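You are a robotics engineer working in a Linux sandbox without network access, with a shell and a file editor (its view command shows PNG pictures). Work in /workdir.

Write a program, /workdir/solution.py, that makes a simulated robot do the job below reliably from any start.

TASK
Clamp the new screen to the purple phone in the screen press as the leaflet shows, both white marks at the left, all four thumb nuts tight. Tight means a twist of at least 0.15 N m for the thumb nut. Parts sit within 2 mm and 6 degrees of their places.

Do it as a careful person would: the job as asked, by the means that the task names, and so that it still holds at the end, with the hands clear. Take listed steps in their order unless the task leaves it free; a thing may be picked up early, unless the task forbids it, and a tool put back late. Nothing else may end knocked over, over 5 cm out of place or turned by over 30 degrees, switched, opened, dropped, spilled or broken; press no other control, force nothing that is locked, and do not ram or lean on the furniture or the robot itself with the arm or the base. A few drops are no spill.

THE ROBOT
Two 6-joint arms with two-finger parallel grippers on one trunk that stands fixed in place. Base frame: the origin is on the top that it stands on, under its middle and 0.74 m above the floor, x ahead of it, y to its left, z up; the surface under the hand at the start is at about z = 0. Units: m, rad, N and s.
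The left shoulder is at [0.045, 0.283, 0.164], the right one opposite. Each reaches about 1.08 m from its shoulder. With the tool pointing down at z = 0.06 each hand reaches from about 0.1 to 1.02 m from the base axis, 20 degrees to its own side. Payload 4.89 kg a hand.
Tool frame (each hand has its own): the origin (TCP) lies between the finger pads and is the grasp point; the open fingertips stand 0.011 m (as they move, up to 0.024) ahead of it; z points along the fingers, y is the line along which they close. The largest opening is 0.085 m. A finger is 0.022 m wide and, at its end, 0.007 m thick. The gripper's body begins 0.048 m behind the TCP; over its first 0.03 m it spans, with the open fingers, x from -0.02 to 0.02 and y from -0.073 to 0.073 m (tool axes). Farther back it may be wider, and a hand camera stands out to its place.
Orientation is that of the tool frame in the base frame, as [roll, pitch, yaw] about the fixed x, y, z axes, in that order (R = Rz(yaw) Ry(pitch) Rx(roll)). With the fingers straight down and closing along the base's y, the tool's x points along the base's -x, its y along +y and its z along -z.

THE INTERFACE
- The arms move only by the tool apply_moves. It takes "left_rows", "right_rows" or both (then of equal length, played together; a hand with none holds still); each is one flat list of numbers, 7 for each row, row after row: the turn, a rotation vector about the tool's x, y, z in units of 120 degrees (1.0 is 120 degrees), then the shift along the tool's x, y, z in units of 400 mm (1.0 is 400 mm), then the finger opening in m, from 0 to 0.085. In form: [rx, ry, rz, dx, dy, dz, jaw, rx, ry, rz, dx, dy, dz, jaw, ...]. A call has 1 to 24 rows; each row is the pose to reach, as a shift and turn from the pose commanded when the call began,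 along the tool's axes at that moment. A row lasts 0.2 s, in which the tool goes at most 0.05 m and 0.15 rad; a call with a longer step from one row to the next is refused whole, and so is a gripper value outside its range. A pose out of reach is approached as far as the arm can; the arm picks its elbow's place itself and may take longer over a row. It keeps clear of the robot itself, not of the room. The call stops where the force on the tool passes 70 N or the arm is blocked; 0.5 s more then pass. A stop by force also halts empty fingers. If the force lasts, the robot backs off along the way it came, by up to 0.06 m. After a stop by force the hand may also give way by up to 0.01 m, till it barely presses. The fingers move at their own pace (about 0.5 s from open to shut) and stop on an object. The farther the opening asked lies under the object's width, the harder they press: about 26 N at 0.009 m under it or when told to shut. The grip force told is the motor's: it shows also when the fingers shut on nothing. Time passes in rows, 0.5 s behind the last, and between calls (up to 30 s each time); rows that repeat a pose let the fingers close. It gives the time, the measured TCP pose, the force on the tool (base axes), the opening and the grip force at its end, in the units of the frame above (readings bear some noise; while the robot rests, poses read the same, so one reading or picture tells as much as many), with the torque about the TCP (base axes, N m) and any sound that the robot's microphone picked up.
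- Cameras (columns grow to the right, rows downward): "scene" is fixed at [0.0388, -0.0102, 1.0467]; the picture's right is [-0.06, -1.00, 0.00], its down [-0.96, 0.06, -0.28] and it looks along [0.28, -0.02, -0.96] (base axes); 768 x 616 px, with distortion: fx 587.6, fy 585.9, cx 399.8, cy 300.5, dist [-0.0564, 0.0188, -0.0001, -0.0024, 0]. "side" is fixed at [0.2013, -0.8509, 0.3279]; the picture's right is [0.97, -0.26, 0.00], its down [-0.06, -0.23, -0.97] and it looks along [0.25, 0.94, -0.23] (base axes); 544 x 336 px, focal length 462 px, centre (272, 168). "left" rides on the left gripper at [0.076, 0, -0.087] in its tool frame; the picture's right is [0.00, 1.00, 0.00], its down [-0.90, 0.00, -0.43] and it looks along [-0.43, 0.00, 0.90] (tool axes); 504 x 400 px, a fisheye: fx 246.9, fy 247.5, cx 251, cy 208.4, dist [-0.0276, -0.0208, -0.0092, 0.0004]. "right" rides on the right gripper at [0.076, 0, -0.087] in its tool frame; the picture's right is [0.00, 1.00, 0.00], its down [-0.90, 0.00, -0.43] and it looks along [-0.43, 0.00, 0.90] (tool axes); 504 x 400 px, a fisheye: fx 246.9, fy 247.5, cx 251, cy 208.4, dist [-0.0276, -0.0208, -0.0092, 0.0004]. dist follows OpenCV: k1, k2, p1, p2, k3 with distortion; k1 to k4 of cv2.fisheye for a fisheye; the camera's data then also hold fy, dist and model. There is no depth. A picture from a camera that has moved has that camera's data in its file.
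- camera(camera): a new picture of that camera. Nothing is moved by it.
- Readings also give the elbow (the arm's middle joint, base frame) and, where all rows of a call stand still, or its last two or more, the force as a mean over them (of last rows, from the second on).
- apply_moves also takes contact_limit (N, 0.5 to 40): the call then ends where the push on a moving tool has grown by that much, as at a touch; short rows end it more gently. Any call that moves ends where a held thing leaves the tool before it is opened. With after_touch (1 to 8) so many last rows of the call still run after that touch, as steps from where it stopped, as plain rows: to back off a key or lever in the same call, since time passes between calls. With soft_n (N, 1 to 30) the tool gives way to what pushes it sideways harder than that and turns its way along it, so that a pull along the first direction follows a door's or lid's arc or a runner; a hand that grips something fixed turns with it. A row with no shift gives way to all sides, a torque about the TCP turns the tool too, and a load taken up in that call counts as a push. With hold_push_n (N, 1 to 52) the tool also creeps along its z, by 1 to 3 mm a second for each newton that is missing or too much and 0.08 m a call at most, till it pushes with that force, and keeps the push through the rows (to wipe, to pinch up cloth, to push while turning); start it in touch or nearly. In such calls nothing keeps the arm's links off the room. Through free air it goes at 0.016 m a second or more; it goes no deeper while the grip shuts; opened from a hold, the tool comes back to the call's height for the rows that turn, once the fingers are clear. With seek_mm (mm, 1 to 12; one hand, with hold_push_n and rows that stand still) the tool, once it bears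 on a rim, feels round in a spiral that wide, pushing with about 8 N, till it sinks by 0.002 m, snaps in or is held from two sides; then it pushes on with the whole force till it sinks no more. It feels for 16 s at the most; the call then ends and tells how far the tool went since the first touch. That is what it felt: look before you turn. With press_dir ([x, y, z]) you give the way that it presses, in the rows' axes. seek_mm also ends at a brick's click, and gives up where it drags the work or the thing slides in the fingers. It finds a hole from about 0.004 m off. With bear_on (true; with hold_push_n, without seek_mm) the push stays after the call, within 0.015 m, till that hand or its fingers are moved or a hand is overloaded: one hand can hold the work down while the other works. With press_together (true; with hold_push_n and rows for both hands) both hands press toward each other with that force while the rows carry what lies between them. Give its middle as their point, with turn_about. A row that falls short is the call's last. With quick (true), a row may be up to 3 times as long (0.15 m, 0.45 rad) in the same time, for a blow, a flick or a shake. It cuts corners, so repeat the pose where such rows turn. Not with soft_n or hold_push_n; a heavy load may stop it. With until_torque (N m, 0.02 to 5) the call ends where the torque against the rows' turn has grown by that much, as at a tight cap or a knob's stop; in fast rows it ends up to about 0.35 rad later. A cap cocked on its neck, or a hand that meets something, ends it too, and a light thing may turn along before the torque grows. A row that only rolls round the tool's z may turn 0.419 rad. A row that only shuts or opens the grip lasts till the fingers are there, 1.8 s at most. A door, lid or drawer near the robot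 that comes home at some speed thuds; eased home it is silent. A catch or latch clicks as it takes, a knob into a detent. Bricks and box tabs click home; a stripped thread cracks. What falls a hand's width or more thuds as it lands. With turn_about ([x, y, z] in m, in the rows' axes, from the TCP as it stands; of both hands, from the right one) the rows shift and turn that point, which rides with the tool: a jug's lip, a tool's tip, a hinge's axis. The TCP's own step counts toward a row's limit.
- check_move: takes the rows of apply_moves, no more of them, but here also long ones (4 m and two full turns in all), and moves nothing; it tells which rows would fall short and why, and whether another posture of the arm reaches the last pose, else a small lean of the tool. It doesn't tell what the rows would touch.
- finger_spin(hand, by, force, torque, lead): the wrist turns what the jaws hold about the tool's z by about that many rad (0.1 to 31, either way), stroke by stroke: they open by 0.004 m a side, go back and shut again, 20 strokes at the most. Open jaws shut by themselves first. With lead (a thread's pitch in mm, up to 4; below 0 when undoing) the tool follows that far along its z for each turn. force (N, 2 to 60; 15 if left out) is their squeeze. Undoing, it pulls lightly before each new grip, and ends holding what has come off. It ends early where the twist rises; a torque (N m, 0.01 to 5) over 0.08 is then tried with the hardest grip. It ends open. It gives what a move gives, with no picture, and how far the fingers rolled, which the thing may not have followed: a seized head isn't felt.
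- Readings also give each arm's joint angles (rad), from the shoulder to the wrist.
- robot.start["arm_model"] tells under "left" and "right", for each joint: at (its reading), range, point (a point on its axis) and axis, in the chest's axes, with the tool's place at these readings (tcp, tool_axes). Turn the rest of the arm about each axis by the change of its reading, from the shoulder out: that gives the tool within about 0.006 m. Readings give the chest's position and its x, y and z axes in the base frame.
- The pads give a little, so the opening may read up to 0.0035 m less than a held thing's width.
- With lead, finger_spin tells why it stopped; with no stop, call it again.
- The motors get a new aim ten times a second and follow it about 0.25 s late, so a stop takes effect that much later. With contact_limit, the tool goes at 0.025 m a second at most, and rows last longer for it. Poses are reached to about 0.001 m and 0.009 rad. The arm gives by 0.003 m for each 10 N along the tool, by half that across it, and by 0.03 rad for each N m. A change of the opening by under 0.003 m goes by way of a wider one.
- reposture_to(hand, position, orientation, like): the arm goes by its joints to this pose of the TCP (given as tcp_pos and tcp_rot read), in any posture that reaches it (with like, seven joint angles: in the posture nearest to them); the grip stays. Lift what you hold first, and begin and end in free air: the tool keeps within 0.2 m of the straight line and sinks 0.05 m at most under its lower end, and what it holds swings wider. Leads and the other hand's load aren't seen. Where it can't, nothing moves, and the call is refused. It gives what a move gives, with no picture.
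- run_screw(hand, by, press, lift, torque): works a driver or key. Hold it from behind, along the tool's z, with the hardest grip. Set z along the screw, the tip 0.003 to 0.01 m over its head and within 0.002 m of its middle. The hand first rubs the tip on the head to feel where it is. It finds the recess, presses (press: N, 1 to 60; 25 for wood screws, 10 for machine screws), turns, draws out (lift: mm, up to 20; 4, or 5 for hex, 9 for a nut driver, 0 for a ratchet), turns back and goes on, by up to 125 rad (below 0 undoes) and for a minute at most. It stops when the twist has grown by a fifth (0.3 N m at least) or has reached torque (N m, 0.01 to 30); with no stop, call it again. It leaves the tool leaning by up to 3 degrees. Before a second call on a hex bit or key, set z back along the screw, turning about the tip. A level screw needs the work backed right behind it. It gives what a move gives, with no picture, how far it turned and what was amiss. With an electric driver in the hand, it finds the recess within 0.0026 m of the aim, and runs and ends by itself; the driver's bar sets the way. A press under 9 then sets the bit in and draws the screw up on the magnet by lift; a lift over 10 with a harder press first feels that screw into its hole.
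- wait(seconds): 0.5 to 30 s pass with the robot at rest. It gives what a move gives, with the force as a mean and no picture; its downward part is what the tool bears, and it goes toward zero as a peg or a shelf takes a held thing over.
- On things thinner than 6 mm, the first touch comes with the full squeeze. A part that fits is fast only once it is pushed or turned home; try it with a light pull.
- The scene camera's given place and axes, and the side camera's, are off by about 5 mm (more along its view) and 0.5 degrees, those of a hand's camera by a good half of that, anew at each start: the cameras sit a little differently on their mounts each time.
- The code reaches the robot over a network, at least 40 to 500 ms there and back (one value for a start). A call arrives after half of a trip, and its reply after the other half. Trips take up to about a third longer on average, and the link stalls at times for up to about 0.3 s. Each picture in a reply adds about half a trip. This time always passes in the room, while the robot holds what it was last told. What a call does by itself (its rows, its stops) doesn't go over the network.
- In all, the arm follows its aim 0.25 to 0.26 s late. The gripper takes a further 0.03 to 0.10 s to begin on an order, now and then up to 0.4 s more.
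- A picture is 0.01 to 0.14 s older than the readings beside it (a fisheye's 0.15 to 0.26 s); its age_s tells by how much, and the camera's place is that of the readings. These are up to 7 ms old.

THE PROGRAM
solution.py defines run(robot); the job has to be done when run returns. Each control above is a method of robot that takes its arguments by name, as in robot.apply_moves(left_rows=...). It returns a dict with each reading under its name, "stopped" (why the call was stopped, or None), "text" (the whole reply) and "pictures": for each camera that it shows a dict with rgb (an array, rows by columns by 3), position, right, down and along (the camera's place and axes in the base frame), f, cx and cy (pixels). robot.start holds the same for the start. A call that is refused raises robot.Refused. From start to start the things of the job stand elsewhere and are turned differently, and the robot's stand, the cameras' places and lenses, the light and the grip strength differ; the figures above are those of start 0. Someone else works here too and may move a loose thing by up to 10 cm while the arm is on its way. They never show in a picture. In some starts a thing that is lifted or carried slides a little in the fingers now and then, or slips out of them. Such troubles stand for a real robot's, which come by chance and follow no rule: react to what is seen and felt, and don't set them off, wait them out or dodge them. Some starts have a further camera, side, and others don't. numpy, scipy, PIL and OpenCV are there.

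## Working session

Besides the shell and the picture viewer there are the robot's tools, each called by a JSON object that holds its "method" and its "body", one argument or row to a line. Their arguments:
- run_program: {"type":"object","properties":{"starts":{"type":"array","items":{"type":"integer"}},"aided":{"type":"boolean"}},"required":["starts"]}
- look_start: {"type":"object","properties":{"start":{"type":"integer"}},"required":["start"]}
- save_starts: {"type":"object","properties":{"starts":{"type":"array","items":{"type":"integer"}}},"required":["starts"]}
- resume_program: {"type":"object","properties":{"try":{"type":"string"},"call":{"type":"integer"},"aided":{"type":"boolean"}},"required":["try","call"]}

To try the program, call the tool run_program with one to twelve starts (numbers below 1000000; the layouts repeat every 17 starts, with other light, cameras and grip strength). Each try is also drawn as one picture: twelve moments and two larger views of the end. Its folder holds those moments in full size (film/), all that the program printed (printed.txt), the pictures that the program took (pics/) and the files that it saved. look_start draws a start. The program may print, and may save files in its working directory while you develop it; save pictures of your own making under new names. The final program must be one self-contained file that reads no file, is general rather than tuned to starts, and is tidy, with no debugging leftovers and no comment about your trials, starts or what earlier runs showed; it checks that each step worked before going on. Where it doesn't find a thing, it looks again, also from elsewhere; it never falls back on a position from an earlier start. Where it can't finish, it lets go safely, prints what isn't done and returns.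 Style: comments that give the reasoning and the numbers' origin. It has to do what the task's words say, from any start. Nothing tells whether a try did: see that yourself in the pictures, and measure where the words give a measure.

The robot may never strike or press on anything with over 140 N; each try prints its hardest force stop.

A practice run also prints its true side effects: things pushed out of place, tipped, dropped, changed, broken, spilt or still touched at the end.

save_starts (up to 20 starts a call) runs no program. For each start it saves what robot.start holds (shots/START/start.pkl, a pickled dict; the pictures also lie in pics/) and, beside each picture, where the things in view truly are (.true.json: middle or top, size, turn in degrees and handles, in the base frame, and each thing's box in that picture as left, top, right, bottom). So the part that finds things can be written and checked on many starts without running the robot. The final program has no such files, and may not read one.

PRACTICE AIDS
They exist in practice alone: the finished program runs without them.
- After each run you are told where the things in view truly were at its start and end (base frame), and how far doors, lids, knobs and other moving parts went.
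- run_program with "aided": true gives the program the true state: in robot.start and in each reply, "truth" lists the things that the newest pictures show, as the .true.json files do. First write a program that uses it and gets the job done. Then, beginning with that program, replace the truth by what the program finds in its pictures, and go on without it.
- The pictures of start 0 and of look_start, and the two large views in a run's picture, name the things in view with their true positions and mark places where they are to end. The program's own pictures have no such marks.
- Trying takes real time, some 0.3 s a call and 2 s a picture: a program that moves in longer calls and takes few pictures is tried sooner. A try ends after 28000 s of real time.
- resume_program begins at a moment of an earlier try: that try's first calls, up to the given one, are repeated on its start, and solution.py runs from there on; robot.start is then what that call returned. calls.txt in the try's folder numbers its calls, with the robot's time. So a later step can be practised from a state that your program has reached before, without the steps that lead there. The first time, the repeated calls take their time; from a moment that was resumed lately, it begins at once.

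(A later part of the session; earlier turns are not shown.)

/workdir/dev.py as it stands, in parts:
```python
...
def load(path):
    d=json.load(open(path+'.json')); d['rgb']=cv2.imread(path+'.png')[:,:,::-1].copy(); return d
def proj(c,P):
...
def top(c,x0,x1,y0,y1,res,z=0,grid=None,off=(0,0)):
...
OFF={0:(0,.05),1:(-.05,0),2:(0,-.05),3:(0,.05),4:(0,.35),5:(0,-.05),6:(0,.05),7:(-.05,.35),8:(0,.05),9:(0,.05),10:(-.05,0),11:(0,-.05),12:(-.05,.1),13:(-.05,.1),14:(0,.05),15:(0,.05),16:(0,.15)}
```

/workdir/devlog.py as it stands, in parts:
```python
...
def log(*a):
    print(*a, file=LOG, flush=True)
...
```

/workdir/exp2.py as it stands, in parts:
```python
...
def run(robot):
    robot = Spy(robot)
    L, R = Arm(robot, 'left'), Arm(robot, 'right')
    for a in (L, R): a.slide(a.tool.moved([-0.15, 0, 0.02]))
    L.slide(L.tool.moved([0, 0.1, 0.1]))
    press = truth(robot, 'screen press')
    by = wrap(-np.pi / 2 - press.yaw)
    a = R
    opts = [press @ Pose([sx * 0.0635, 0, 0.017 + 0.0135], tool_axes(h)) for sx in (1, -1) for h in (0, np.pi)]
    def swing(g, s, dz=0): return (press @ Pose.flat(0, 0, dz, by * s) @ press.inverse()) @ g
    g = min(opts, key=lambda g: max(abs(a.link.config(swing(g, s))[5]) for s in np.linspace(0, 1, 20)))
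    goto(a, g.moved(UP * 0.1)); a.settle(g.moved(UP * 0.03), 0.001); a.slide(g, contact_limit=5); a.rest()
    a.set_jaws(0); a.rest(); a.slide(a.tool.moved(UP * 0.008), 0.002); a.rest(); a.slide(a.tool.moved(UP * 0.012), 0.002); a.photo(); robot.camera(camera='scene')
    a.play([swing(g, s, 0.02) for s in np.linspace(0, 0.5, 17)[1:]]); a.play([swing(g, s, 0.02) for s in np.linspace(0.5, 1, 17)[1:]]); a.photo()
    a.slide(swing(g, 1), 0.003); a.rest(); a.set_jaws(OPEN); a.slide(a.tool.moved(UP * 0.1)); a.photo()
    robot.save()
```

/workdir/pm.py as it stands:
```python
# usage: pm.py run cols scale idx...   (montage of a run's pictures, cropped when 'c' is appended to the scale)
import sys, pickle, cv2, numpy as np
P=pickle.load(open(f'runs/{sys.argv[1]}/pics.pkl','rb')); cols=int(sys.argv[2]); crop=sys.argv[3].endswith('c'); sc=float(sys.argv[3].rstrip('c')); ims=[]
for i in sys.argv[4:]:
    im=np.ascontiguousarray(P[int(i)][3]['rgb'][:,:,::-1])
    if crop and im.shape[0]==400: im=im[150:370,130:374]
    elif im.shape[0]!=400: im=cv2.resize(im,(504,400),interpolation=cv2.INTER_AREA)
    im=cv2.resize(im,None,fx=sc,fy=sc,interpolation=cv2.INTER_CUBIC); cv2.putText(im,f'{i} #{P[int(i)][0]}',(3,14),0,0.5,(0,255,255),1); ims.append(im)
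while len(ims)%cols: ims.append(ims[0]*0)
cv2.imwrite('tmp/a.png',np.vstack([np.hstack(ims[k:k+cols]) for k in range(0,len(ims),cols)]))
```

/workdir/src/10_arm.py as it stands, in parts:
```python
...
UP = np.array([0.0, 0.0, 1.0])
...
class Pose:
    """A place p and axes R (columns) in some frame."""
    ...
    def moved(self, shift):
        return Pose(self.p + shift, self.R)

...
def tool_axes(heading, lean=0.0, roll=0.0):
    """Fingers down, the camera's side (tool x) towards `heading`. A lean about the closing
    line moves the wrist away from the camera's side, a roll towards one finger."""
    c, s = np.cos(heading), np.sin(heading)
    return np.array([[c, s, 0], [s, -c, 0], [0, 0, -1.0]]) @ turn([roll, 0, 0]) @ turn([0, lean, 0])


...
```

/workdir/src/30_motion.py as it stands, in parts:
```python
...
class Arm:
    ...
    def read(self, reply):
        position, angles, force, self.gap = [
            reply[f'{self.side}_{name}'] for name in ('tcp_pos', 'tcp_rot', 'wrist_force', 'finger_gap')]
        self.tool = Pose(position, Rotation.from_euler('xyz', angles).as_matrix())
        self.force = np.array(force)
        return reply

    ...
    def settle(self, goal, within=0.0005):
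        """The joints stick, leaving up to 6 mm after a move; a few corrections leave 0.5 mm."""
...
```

```bash
cd /workdir; cat > cl.sh <<'EOF'
#!/bin/bash
sed -e "s/{'contact_limit': /cl/; s/{'seconds': 0.5}//; s/apply //; s/{\"[a-z]* joints allow[^}]*}//; s/stopped in row \([0-9]*\).*as was asked;/STOP\1/; s/n=0 //" runs/$1*/log.txt
EOF
chmod +x cl.sh; ls -la --time-style=full-iso runs/01*/log.txt; ./cl.sh 010 | cut -c1-200
```

```text
-rw-r--r-- 1 agent agent 4489 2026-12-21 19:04:26.796330637 +0000 runs/010_start23/log.txt
-rw-r--r-- 1 agent agent 4081 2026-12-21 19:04:37.308331000 +0000 runs/010_start6/log.txt
-rw-r--r-- 1 agent agent 4495 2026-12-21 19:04:27.484330661 +0000 runs/010_start8/log.txt
#1 t=2.2 l n=8  p=[395.8, 242.4, 357.9] r=[-3.141, 0.002, -3.142] F=[-0.3, 0.3, 0.8] T=[0.03, 0.0, 0.02] gap=0.085 0.1  
#2 t=4.4 r n=8  p=[377.0, -190.1, 344.2] r=[-3.141, 0.001, 3.142] F=[-0.4, -0.1, 0.1] T=[0.0, 0.01, -0.02] gap=0.0852 0.0  
#3 t=6.6 l n=8  p=[396.5, 342.4, 459.4] r=[-3.14, 0.002, -3.142] F=[-0.3, 0.0, -0.4] T=[-0.01, 0.0, -0.04] gap=0.085 0.1  
#4 t=11.0 r n=19  p=[386.5, 35.2, 129.6] r=[3.142, 0.004, 1.585] F=[0.6, -0.5, -1.2] T=[-0.01, -0.03, -0.01] gap=0.0852 0.0  
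#5 t=12.4 r n=4  p=[387.1, 33.4, 60.1] r=[-3.14, 0.002, 1.588] F=[-0.6, -1.0, 0.1] T=[-0.01, 0.01, -0.01] gap=0.0852 0.0  
#6 t=13.1 r n=1  p=[386.4, 33.7, 61.4] r=[3.14, -0.012, 1.588] F=[-0.5, -0.1, 0.3] T=[0.0, 0.04, 0.02] gap=0.0852 0.1  
#7 t=13.9 r n=1  p=[385.8, 32.9, 61.4] r=[-3.142, 0.002, 1.589] F=[0.2, 0.0, 0.0] T=[0.0, -0.02, -0.02] gap=0.0852 0.0  
#8 t=14.7 r n=1  p=[385.7, 33.0, 60.4] r=[-3.142, 0.002, 1.589] F=[0.9, 0.7, -0.5] T=[0.02, 0.03, 0.04] gap=0.0852 0.1  
#9 t=16.5 r n=2 cl5} p=[385.4, 33.2, 30.1] r=[-3.142, 0.002, 1.589] F=[-0.3, 0.4, -0.2] T=[0.04, 0.02, 0.05] gap=0.0852 0.1  
#10 t=17.5 wait r  p=[385.4, 33.2, 30.3] r=[-3.142, 0.002, 1.589] F=[-0.6, 0.5, -0.3] T=[0.01, 0.02, 0.0] gap=0.0852 0.1  
#11 t=19.2 r n=2  p=[385.4, 33.2, 30.5] r=[3.138, 0.0, 1.584] F=[-0.6, 0.0, 3.8] T=[-0.02, 0.58, -0.12] gap=0.0768 32.4  
#12 t=20.3 wait r  p=[385.1, 33.0, 30.2] r=[3.138, 0.0, 1.584] F=[-4.1, -1.9, 2.9] T=[-0.1, -0.28, -0.03] gap=0.0768 31.8  
#13 t=21.7 r n=4  p=[386.2, 34.2, 37.1] r=[-3.141, 0.0, 1.592] F=[-1.3, -1.1, -5.1] T=[-0.13, -0.09, 0.07] gap=0.0768 31.7  
#14 t=22.7 wait r  p=[386.2, 34.2, 37.1] r=[-3.141, 0.0, 1.592] F=[-0.6, -0.7, -4.1] T=[-0.17, -0.1, 0.09] gap=0.0768 31.9  
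#15 t=24.7 r n=7  p=[385.8, 33.9, 49.8] r=[-3.141, 0.0, 1.594] F=[-0.1, 1.4, -5.7] T=[-0.1, -0.11, 0.09] gap=0.0768 32.5  
#16 t=25.8 wait r  p=[385.9, 33.9, 49.9] r=[-3.141, 0.0, 1.594] F=[-0.9, 0.6, -4.7] T=[-0.08, -0.08, 0.12] gap=0.0768 31.7  
#17 camera right pic 0
#18 camera scene pic 1
#19 t=29.8 r n=16  p=[448.4, 98.4, 50.6] r=[3.141, -0.002, 3.14] F=[0.7, 1.0, -2.9] T=[0.2, 0.13, -0.14] gap=0.0768 32.5  
#20 t=33.6 r n=16  p=[384.8, 160.0, 51.1] r=[-3.142, 0.004, -1.569] F=[-0.7, 1.0, -3.6] T=[0.07, -0.09, -0.16] gap=0.0768 31.4  
#21 t=34.7 wait r  p=[385.1, 160.0, 51.1] r=[-3.142, 0.004, -1.571] F=[0.9, 1.1, -4.3] T=[0.17, 0.13, 0.07] gap=0.0768 31.7  
#22 camera right pic 2
#23 t=36.8 r n=7  p=[385.4, 160.0, 30.7] r=[3.138, -0.011, -1.567] F=[-0.5, 0.9, 0.8] T=[-0.08, 0.48, -0.06] gap=0.0768 32.0  
#24 t=37.9 wait r  p=[385.1, 160.0, 30.7] r=[3.14, -0.009, -1.564] F=[-0.9, 1.3, -3.2] T=[-0.06, 0.22, -0.09] gap=0.0768 31.5  
#25 t=39.1 r n=2  p=[385.4, 159.6, 30.6] r=[-3.138, -0.003, -1.564] F=[-0.9, 0.4, 0.0] T=[0.0, 0.01, 0.03] gap=0.0849 0.0  
#26 t=40.7 r n=5  p=[384.5, 158.5, 130.0] r=[-3.136, -0.002, -1.564] F=[0.0, -0.1, 0.4] T=[0.03, 0.0, -0.01] gap=0.0849 0.1  
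#27 t=41.7 wait r  p=[384.6, 158.6, 129.8] r=[-3.138, -0.003, -1.564] F=[1.0, -0.3, -0.5] T=[-0.02, 0.02, -0.03] gap=0.0849 0.1  
#28 camera right pic 3
#1 t=2.4 l n=8  p=[458.1, 247.7, 365.6] r=[-3.141, 0.002, 3.142] F=[0.1, 0.8, 0.5] T=[0.0, 0.0, -0.02] gap=0.0852 0.1  
#2 t=5.0 r n=8  p=[383.7, -174.5, 352.6] r=[-3.142, 0.002, 3.141] F=[0.2, 0.1, -1.4] T=[0.01, 0.01, -0.01] gap=0.0851 0.0  
#3 t=7.6 l n=8  p=[457.8, 347.1, 466.8] r=[-3.14, 0.002, 3.142] F=[0.6, -0.4, 0.7] T=[0.0, 0.01, 0.01] gap=0.0852 0.1  
#4 t=12.3 r n=18  p=[385.4, 33.9, 130.7] r=[3.141, 0.0, 1.583] F=[-0.9, -0.5, 0.8] T=[0.01, -0.01, -0.01] gap=0.0851 0.0  
#5 t=14.0 r n=4  p=[385.5, 32.4, 60.4] r=[-3.138, 0.0, 1.596] F=[-0.6, 0.2, -0.3] T=[0.01, 0.04, -0.05] gap=0.0851 0.0  
#6 t=15.2 r n=1  p=[386.8, 33.9, 60.9] r=[-3.14, 0.0, 1.587] F=[-0.6, 0.3, -0.3] T=[0.0, 0.01, 0.0] gap=0.0851 0.1  
#7 t=17.4 r n=2 cl5} p=[386.7, 33.9, 32.8] r=[-3.14, 0.0, 1.587] F=[-0.5, -0.3, 0.4] T=[0.01, 0.04, 0.02] gap=0.0851 0.3  
#8 t=18.9 wait r  p=[386.7, 33.9, 32.5] r=[-3.14, 0.0, 1.587] F=[0.8, -0.5, 0.4] T=[-0.01, 0.0, -0.02] gap=0.0851 0.0  
#9 t=21.0 r n=2  p=[386.3, 33.6, 32.2] r=[-3.14, 0.002, 1.587] F=[-3.5, -2.0, -0.3] T=[0.08, -0.18, 0.24] gap=0.0768 23.0  
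#10 t=22.5 wait r  p=[386.2, 33.6, 32.1] r=[3.141, 0.002, 1.587] F=[1.1, -0.9, 0.0] T=[0.1, -0.22, -0.07] gap=0.0768 23.3  
#11 t=24.5 r n=5  p=[385.6, 34.3, 37.5] r=[3.141, 0.005, 1.586] F=[0.3, -0.3, -5.6] T=[-0.14, -0.05, 0.03] gap=0.0768 23.7  
#12 t=26.0 wait r  p=[385.5, 34.1, 37.5] r=[3.141, 0.004, 1.586] F=[0.4, -0.6, -4.4] T=[0.05, -0.12, 0.1] gap=0.0768 23.9  
#13 t=28.4 r n=7  p=[385.6, 33.8, 50.7] r=[-3.142, 0.002, 1.589] F=[0.7, 0.0, -5.1] T=[-0.12, -0.09, 0.02] gap=0.0768 23.5  
#14 t=29.8 wait r  p=[385.6, 33.9, 51.1] r=[-3.142, 0.0, 1.589] F=[0.6, 1.1, -6.2] T=[-0.11, -0.1, 0.02] gap=0.0768 23.4  
#15 camera right pic 0
#16 camera scene pic 1
#17 t=35.5 r n=16  p=[449.0, 99.1, 50.4] r=[-3.142, -0.005, -3.136] F=[0.4, 2.1, -5.0] T=[-0.06, -0.1, -0.25] gap=0.0768 23.8  
#18 t=39.6 r n=16  p=[383.9, 159.3, 50.7] r=[3.142, 0.004, -1.572] F=[-1.9, -0.8, -3.8] T=[-0.04, 0.25, -0.3] gap=0.0768 23.9  
#19 t=41.3 wait r  p=[384.3, 159.7, 51.1] r=[3.142, 0.004, -1.572] F=[-0.8, -0.3, -4.2] T=[-0.09, 0.12, -0.14] gap=0.0768 24.0  
#20 camera right pic 2
#21 t=44.4 r n=7  p=[384.9, 160.2, 32.7] r=[3.136, -0.002, -1.573] F=[-2.4, 3.0, 3.9] T=[0.0, -0.13, -0.3] gap=0.0768 23.5  
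#22 t=45.9 wait r  p=[384.7, 159.7, 32.3] r=[3.142, -0.002, -1.571] F=[-2.8, 2.3, 1.1] T=[-0.1, 0.02, -0.25] gap=0.0768 23.8  
#23 t=48.4 r n=2  p=[384.7, 159.7, 32.6] r=[-3.14, -0.003, -1.571] F=[1.2, 0.1, 0.6] T=[-0.01, 0.0, 0.02] gap=0.0852 0.0  
#24 t=50.5 r n=6  p=[381.4, 158.6, 129.5] r=[-3.14, -0.002, -1.571] F=[0.6, 0.3, -0.2] T=[-0.01, 0.0, 0.02] gap=0.0852 0.2  
#25 t=52.1 wait r  p=[381.4, 158.6, 129.4] r=[-3.14, -0.003, -1.571] F=[-0.2, 0.0, 0.7] T=[0.02, 0.05, -0.01] gap=0.0852 0.1  
#26 camera right pic 3
#1 t=2.2 l n=8  p=[408.5, 248.8, 335.2] r=[3.141, 0.002, -3.14] F=[0.0, -0.5, 0.3] T=[0.03, -0.03, -0.01] gap=0.085 0.0  
#2 t=4.4 r n=8  p=[422.4, -315.8, 334.1] r=[-3.141, 0.002, 3.142] F=[-0.2, 0.3, 0.2] T=[-0.03, -0.01, 0.02] gap=0.0852 0.1  
#3 t=6.6 l n=8  p=[408.0, 351.2, 436.8] r=[-3.14, 0.002, -3.142] F=[-0.4, -1.5, 1.0] T=[0.01, 0.01, 0.02] gap=0.085 0.2  
#4 t=11.2 r n=20  p=[446.7, -31.8, 194.4] r=[3.14, -0.005, -2.25] F=[0.8, -0.1, 0.0] T=[-0.02, -0.01, -0.01] gap=0.0852 0.1  
#5 t=13.6 r n=9  p=[379.8, 123.7, 131.8] r=[-3.136, 0.002, -1.848] F=[0.0, -0.4, -0.5] T=[0.0, 0.02, -0.01] gap=0.0852 0.0  
#6 t=15.0 r n=4  p=[378.6, 121.5, 61.5] r=[3.137, 0.002, -1.857] F=[-0.4, -0.4, 0.5] T=[0.0, 0.02, 0.03] gap=0.0852 0.1  
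#7 t=15.8 r n=1  p=[378.2, 122.0, 59.5] r=[-3.138, 0.001, -1.848] F=[-0.1, -0.1, 0.1] T=[0.02, -0.01, -0.02] gap=0.0852 0.0  
#8 t=16.6 r n=1  p=[378.2, 122.0, 60.6] r=[3.136, 0.002, -1.848] F=[-0.5, 0.3, 0.5] T=[-0.01, -0.03, -0.04] gap=0.0852 0.1  
#9 t=18.4 r n=2 cl5} p=[377.5, 122.7, 29.9] r=[-3.14, 0.0, -1.848] F=[0.2, -0.3, 0.1] T=[0.0, 0.02, 0.02] gap=0.0852 0.0  
#10 t=19.5 wait r  p=[377.5, 122.8, 30.1] r=[-3.138, 0.002, -1.848] F=[0.1, -0.8, -0.7] T=[0.02, 0.04, 0.02] gap=0.0852 0.1  
#11 t=20.7 r n=2  p=[378.1, 122.9, 30.5] r=[-3.136, 0.002, -1.846] F=[0.9, 0.3, 0.4] T=[0.27, 0.42, -0.04] gap=0.0766 30.2  
#12 t=21.8 wait r  p=[378.2, 123.0, 30.4] r=[-3.134, 0.002, -1.846] F=[-2.1, 0.5, 5.0] T=[0.04, 0.22, 0.09] gap=0.0766 29.4  
#13 t=23.4 r n=5  p=[378.7, 121.3, 36.1] r=[-3.134, 0.005, -1.85] F=[-0.7, -0.3, -5.5] T=[0.09, -0.11, -0.17] gap=0.0766 30.0  
#14 t=24.5 wait r  p=[378.8, 121.4, 36.2] r=[-3.134, 0.002, -1.85] F=[-1.3, 0.0, -4.7] T=[0.0, 0.0, -0.04] gap=0.0766 29.8  
#15 t=26.5 r n=7  p=[378.8, 122.2, 48.1] r=[-3.136, 0.002, -1.852] F=[0.1, -0.2, -5.8] T=[0.15, -0.03, 0.01] gap=0.0766 29.6  
#16 t=27.6 wait r  p=[378.7, 122.2, 48.1] r=[-3.136, 0.002, -1.851] F=[0.2, -0.2, -6.3] T=[0.1, 0.01, -0.01] gap=0.0766 29.6  
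#17 camera right pic 0
#18 camera scene pic 1
#19 t=31.7 r n=16  p=[423.5, 52.2, 52.0] r=[-3.138, -0.003, 3.011] F=[-0.9, -0.5, -4.4] T=[-0.18, -0.08, 0.08] gap=0.0766 29.9  
#20 t=35.5 r n=16  p=[360.3, -1.7, 50.6] r=[-3.138, 0.002, 1.562] F=[0.0, 0.0, -4.1] T=[-0.08, 0.17, 0.01] gap=0.0772 30.0  
#21 t=36.6 wait r  p=[360.2, -1.8, 50.3] r=[-3.138, 0.0, 1.56] F=[-1.8, -1.3, -2.4] T=[0.06, -0.14, 0.16] gap=0.0772 30.1  
#22 camera right pic 2
#23 t=38.7 r n=7  p=[361.8, -3.3, 31.0] r=[-3.14, -0.002, 1.574] F=[0.0, -3.4, -3.0] T=[0.17, 0.26, -0.03] gap=0.0769 30.1  
#24 t=39.8 wait r  p=[362.0, -2.8, 30.9] r=[-3.138, 0.0, 1.576] F=[-0.5, -3.6, -3.1] T=[0.01, 0.19, 0.08] gap=0.0769 30.2  
#25 t=41.0 r n=2  p=[361.9, -2.8, 31.0] r=[3.134, 0.0, 1.576] F=[-0.6, -0.5, -0.1] T=[-0.01, -0.01, 0.04] gap=0.0846 0.1  
#26 t=42.8 r n=6  p=[361.4, -1.9, 130.8] r=[3.134, 0.0, 1.576] F=[0.1, 0.2, 0.3] T=[0.0, 0.02, -0.02] gap=0.0846 0.1  
#27 t=43.9 wait r  p=[361.5, -1.9, 131.1] r=[3.136, 0.0, 1.576] F=[-0.4, 0.0, -0.4] T=[-0.01, 0.0, -0.01] gap=0.0846 0.1  
#28 camera right pic 3
```

```bash
cd /workdir; python - <<'EOF'
import pickle
for r in ('010_start6','010_start8'):
    for n,h,o,c,t in pickle.load(open(f'runs/{r}/pics.pkl','rb')):
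        print(r,n,h,[(x['centre'],x['yaw'],x['tilt'],x['foot_top_z']) for x in t if x['name']=='screen press'])
EOF
python - <<'EOF'
s=open('/workdir/exp2.py').read()
s=s.replace("opts = [press @ Pose([sx * 0.0635, 0, 0.017 + 0.0135], tool_axes(h)) for sx in (1, -1) for h in (0, np.pi)]","opts = [press @ Pose([0, sy * 0.046, 0.025 + 0.0135], tool_axes(h)) for sy in (1, -1) for h in (np.pi / 2, -np.pi / 2)]")
s=s.replace("a.settle(g.moved(UP * 0.03), 0.001)","a.settle(g.moved(UP * 0.045), 0.001)").replace("0.02) for s","0.03) for s").replace("UP * 0.012), 0.002","UP * 0.022), 0.002")
open('/workdir/exp2.py','w').write(s)
EOF
cat src/00_head.py src/05_parts.py src/10_arm.py src/20_vision.py src/30_motion.py devlog.py exp2.py > solution.py
```

```text
010_start6 15 right [([0.384, 0.098, 0.042], 91.0, 7, [-0.001, 0.085])]
010_start6 16 scene [([0.384, 0.098, 0.042], 91.0, 7, [-0.001, 0.085])]
010_start6 20 right [([0.384, 0.096, 0.042], -90.0, 7, [-0.001, 0.085])]
010_start6 26 right [([0.385, 0.097, 0.032], -90.0, 0, [0.0, 0.064])]
010_start8 17 right [([0.361, 0.059, 0.041], 74.0, 7, [-0.001, 0.083])]
010_start8 18 scene [([0.361, 0.059, 0.041], 74.0, 7, [-0.001, 0.083])]
010_start8 22 right [([0.361, 0.064, 0.042], -90.0, 8, [-0.001, 0.086])]
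010_start8 28 right [([0.361, 0.062, 0.032], -90.0, 0, [0.0, 0.064])]
```

{"method": "run_program", "body": {
  "starts": [6],
  "aided": true
}}

```text
start 6: the program ran to its end; ended at 52 s after 25 calls; force stops 0; side effects: none; picture: runs/011_start6/film.png
truly, at the start (base frame, m): screen press middle [0.385, 0.097, 0.032], turned 91.0 degrees; screenless phone middle [0.288, 0.285, 0.016], turned -90.0 degrees; new screen middle [0.382, 0.285, 0.013], turned -90.0 degrees; silicone pad middle [0.291, -0.186, 0.014], turned -93.0 degrees; pressure plate middle [0.382, -0.185, 0.016], turned -90.0 degrees; clamp bar middle [0.185, -0.017, 0.005], turned 72.0 degrees; clamp bar middle [0.281, 0.076, 0.005], turned -167.0 degrees; rubber buffer middle [0.461, 0.323, 0.005], turned -161.0 degrees; rubber buffer middle [0.374, -0.036, 0.005], turned 121.0 degrees; rubber buffer middle [0.214, 0.115, 0.005], turned -178.0 degrees; rubber buffer middle [0.262, 0.173, 0.005], turned -17.0 degrees; thumb nut middle [0.49, 0.029, 0.007], turned 50.0 degrees; thumb nut middle [0.422, -0.037, 0.007], turned -29.0 degrees; thumb nut middle [0.508, -0.069, 0.007], turned -136.0 degrees; thumb nut middle [0.319, -0.325, 0.007], turned -89.0 degrees; lid middle [0.671, -0.32, 0.116], turned -94.0 degrees
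truly, at the end (base frame, m): screen press middle [0.385, 0.096, 0.032], turned -90.0 degrees; screenless phone middle [0.288, 0.285, 0.016], turned -90.0 degrees; new screen middle [0.382, 0.285, 0.013], turned -90.0 degrees; silicone pad middle [0.291, -0.186, 0.014], turned -93.0 degrees; pressure plate middle [0.382, -0.185, 0.016], turned -90.0 degrees; clamp bar middle [0.185, -0.017, 0.005], turned 72.0 degrees; clamp bar middle [0.279, 0.075, 0.005], turned -167.0 degrees; rubber buffer middle [0.461, 0.323, 0.005], turned -161.0 degrees; rubber buffer middle [0.374, -0.036, 0.005], turned 121.0 degrees; rubber buffer middle [0.214, 0.115, 0.005], turned -178.0 degrees; rubber buffer middle [0.262, 0.173, 0.005], turned -17.0 degrees; thumb nut middle [0.49, 0.029, 0.007], turned 50.0 degrees; thumb nut middle [0.422, -0.037, 0.007], turned -29.0 degrees; thumb nut middle [0.508, -0.069, 0.007], turned -136.0 degrees; thumb nut middle [0.319, -0.325, 0.007], turned -89.0 degrees; leaflet middle [0.644, 0.043, 0.133], turned -90.0 degrees
```

```bash
cd /workdir; ./cl.sh 011 | tail -20 | cut -c1-170;  python - <<'EOF'
import pickle
for r in ('011_start6',):
    for n,h,o,c,t in pickle.load(open(f'runs/{r}/pics.pkl','rb')):
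        print(r,n,h,[(x['centre'],x['yaw'],x['tilt'],x['foot_top_z']) for x in t if x['name']=='screen press'])
EOF
```

```text
#6 t=16.6 r n=3 cl5} p=[431.2, 98.8, 38.1] r=[3.136, -0.002, -3.124] F=[-0.9, -2.5, 1.1] T=[0.05, -0.03, 0.06] gap=0.0851 0.1  
#7 t=18.1 wait r  p=[431.3, 98.8, 38.1] r=[3.137, -0.002, -3.123] F=[-1.6, -1.6, 1.0] T=[0.03, 0.05, 0.06] gap=0.0843 0.0  
#8 t=19.7 r n=2  p=[431.8, 98.4, 38.7] r=[3.138, 0.0, -3.123] F=[1.5, -2.6, 0.7] T=[0.36, -0.05, 0.13] gap=0.0777 23.5  
#9 t=21.1 wait r  p=[431.7, 98.4, 38.5] r=[3.14, 0.0, -3.122] F=[0.9, -3.1, 1.8] T=[0.41, -0.02, -0.06] gap=0.0777 23.5  
#10 t=23.1 r n=5  p=[431.2, 99.0, 44.9] r=[3.138, -0.002, -3.121] F=[-0.5, 1.8, -5.0] T=[-0.11, -0.04, -0.18] gap=0.0777 23.4  
#11 t=24.8 wait r  p=[431.6, 98.9, 45.1] r=[3.138, -0.002, -3.121] F=[0.9, -1.8, -3.7] T=[0.14, -0.05, 0.12] gap=0.0777 23.8  
#12 t=27.9 r n=11  p=[430.3, 98.5, 67.6] r=[3.138, 0.0, -3.122] F=[0.6, 0.8, -4.6] T=[-0.23, 0.02, -0.06] gap=0.0777 23.0  
#13 t=29.4 wait r  p=[430.3, 98.5, 68.0] r=[3.138, -0.002, -3.121] F=[0.2, 0.8, -3.9] T=[0.23, 0.04, -0.07] gap=0.0777 24.0  
#14 camera right pic 0
#15 camera scene pic 1
#16 t=35.1 r n=16  p=[385.8, 143.3, 69.4] r=[3.141, 0.002, -1.571] F=[0.8, 1.2, -4.4] T=[-0.06, 0.29, -0.06] gap=0.0777 23.4  
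#17 t=39.3 r n=16  p=[339.8, 97.3, 68.0] r=[-3.138, 0.004, 0.002] F=[-0.6, 0.0, -4.7] T=[0.18, 0.04, -0.07] gap=0.0777 23.8  
#18 t=40.8 wait r  p=[339.3, 96.8, 68.0] r=[3.14, 0.002, 0.009] F=[-0.7, -0.6, -4.6] T=[0.23, 0.04, -0.05] gap=0.0777 23.2  
#19 camera right pic 2
#20 t=44.5 r n=10  p=[338.7, 96.4, 39.7] r=[3.138, -0.005, -0.002] F=[1.3, 0.6, -4.2] T=[0.35, -0.05, 0.13] gap=0.0777 23.9  
#21 t=46.0 wait r  p=[338.2, 96.2, 39.5] r=[3.14, -0.004, -0.004] F=[-0.7, -0.5, -2.6] T=[-0.15, -0.02, -0.01] gap=0.0777 24.1  
#22 t=47.6 r n=2  p=[338.4, 96.6, 38.7] r=[3.14, -0.004, -0.002] F=[0.3, 0.5, 0.1] T=[0.01, 0.02, 0.0] gap=0.085 0.0  
#23 t=49.6 r n=5  p=[337.9, 95.0, 139.1] r=[3.14, -0.004, -0.002] F=[-0.1, -0.4, -0.1] T=[0.03, -0.01, 0.01] gap=0.085 0.2  
#24 t=51.1 wait r  p=[337.9, 95.2, 139.1] r=[3.14, -0.004, -0.002] F=[0.1, 0.6, 1.1] T=[-0.02, 0.0, 0.01] gap=0.085 0.0  
#25 camera right pic 3
011_start6 14 right [([0.384, 0.097, 0.047], 91.0, 18, [-0.002, 0.096])]
011_start6 15 scene [([0.384, 0.097, 0.047], 91.0, 18, [-0.002, 0.096])]
011_start6 19 right [([0.385, 0.097, 0.047], -90.0, 17, [-0.002, 0.096])]
011_start6 25 right [([0.385, 0.096, 0.032], -90.0, 0, [0.0, 0.064])]
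```

```bash
cd /workdir
python - <<'EOF'
from dev import *
import glob
fs=[]
for s in range(51):
    c=json.load(open(f'shots/{s}/pics/000_scene.json')); fs.append((c['f'],s,np.round(c['position'],2).tolist()))
fs.sort(reverse=True); print(fs[:8],fs[-5:])
ims=[]
for s,cam in ((0,'scene'),(4,'scene'),(21,'scene'),(7,'scene'),(4,'right'),(7,'right')):
    c=load(f'shots/{s}/pics/000_{cam}'); ims.append(top(c,0.05,0.75,-0.8,-0.2,0.0013,0,0.1,OFF[s%17]))
cv2.imwrite('tmp/a.png',np.vstack([np.hstack(ims[:3]),np.hstack(ims[3:])]))
EOF
```

```text
[(794.1, 45, [0.1, -0.28, 1.02]), (794.1, 29, [-0.09, -0.01, 1.4]), (794.1, 17, [-0.12, 0.02, 1.36]), (792.5, 34, [0.1, -0.24, 1.02]), (787.6, 8, [-0.16, 0.08, 1.4]), (783.8, 10, [0.07, -0.14, 1.05]), (780.3, 12, [0.38, -0.58, 0.71]), (764.3, 4, [0.4, 0.59, 1.08])] [(504.1, 19, [0.07, -0.06, 1.16]), (382.7, 24, [-0.11, 0.05, 0.85]), (356.3, 9, [-0.1, 0.01, 0.84]), (355.0, 21, [-0.1, 0.03, 0.84]), (313.9, 41, [-0.1, 0.04, 0.85])]
```

View /workdir/tmp/a.png

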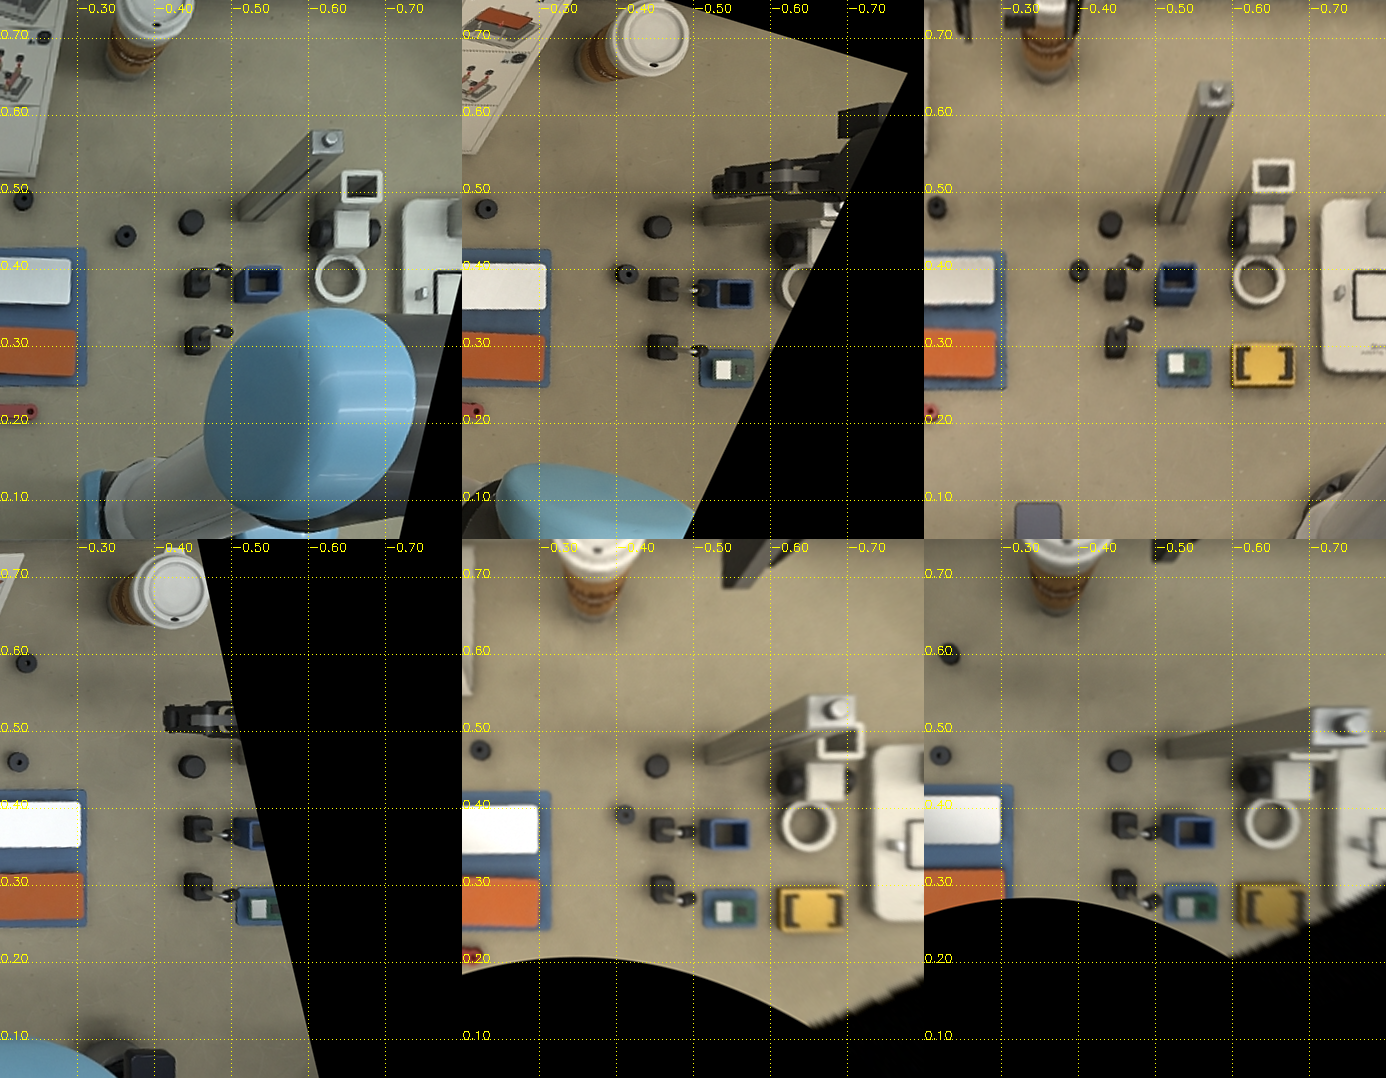

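```bash
cd /workdir; python - <<'EOF'
from dev import *
import glob
FURN=[((0.623,0.721),(-0.42,-0.32),0.125),((0.61,0.69),(0.46,0.54),0.21),((0.235,0.475),(-0.58,-0.43),0.03),((0.29,0.385),(-0.465,-0.44),0.085),((0.225,0.50),(-1.0,-0.505),0.21)]
def box(im,c,b,o):
    import itertools
    P=np.array(list(itertools.product(b[0],b[1],(0,b[2]))))+[*o,0]
    for i in range(8):
        for j in range(i):
            if bin(i^j).count('1')==1:
                uv=proj(c,np.linspace(P[i],P[j],20)); ok=np.abs(uv).max(1)<1500
                cv2.polylines(im,[np.int32(uv[ok])],False,(0,255,255),1)
ims=[]
for s,cam in ((21,'scene'),(4,'right'),(12,'scene'),(24,'side'),(4,'side'),(38,'scene')):
    try: c=load(f'shots/{s}/pics/000_{cam}')
    except: print('no',s,cam); c=load(f'shots/{s}/pics/000_right')
    im=np.ascontiguousarray(c['rgb'][:,:,::-1])
    for b in FURN: box(im,c,b,OFF[s%17])
    ims.append(cv2.resize(im,(620,480)))
cv2.imwrite('tmp/a.png',np.vstack([np.hstack(ims[:3]),np.hstack(ims[3:])]))
P=pickle.load(open('runs/009_start0/pics.pkl','rb'))
cv2.imwrite('tmp/b.png',np.hstack([top(P[43][3],0.23,0.44,-0.35,-0.12,0.0005,0.012,0.02,OFF[0]),top(P[31][3],0.23,0.44,0.12,0.35,0.0005,0.012,0.02,OFF[0]),top(P[26][3],0.23,0.44,-0.35,-0.12,0.0005,0.012,0.02,OFF[0])]))
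EOF
```

```text
(no output)
```

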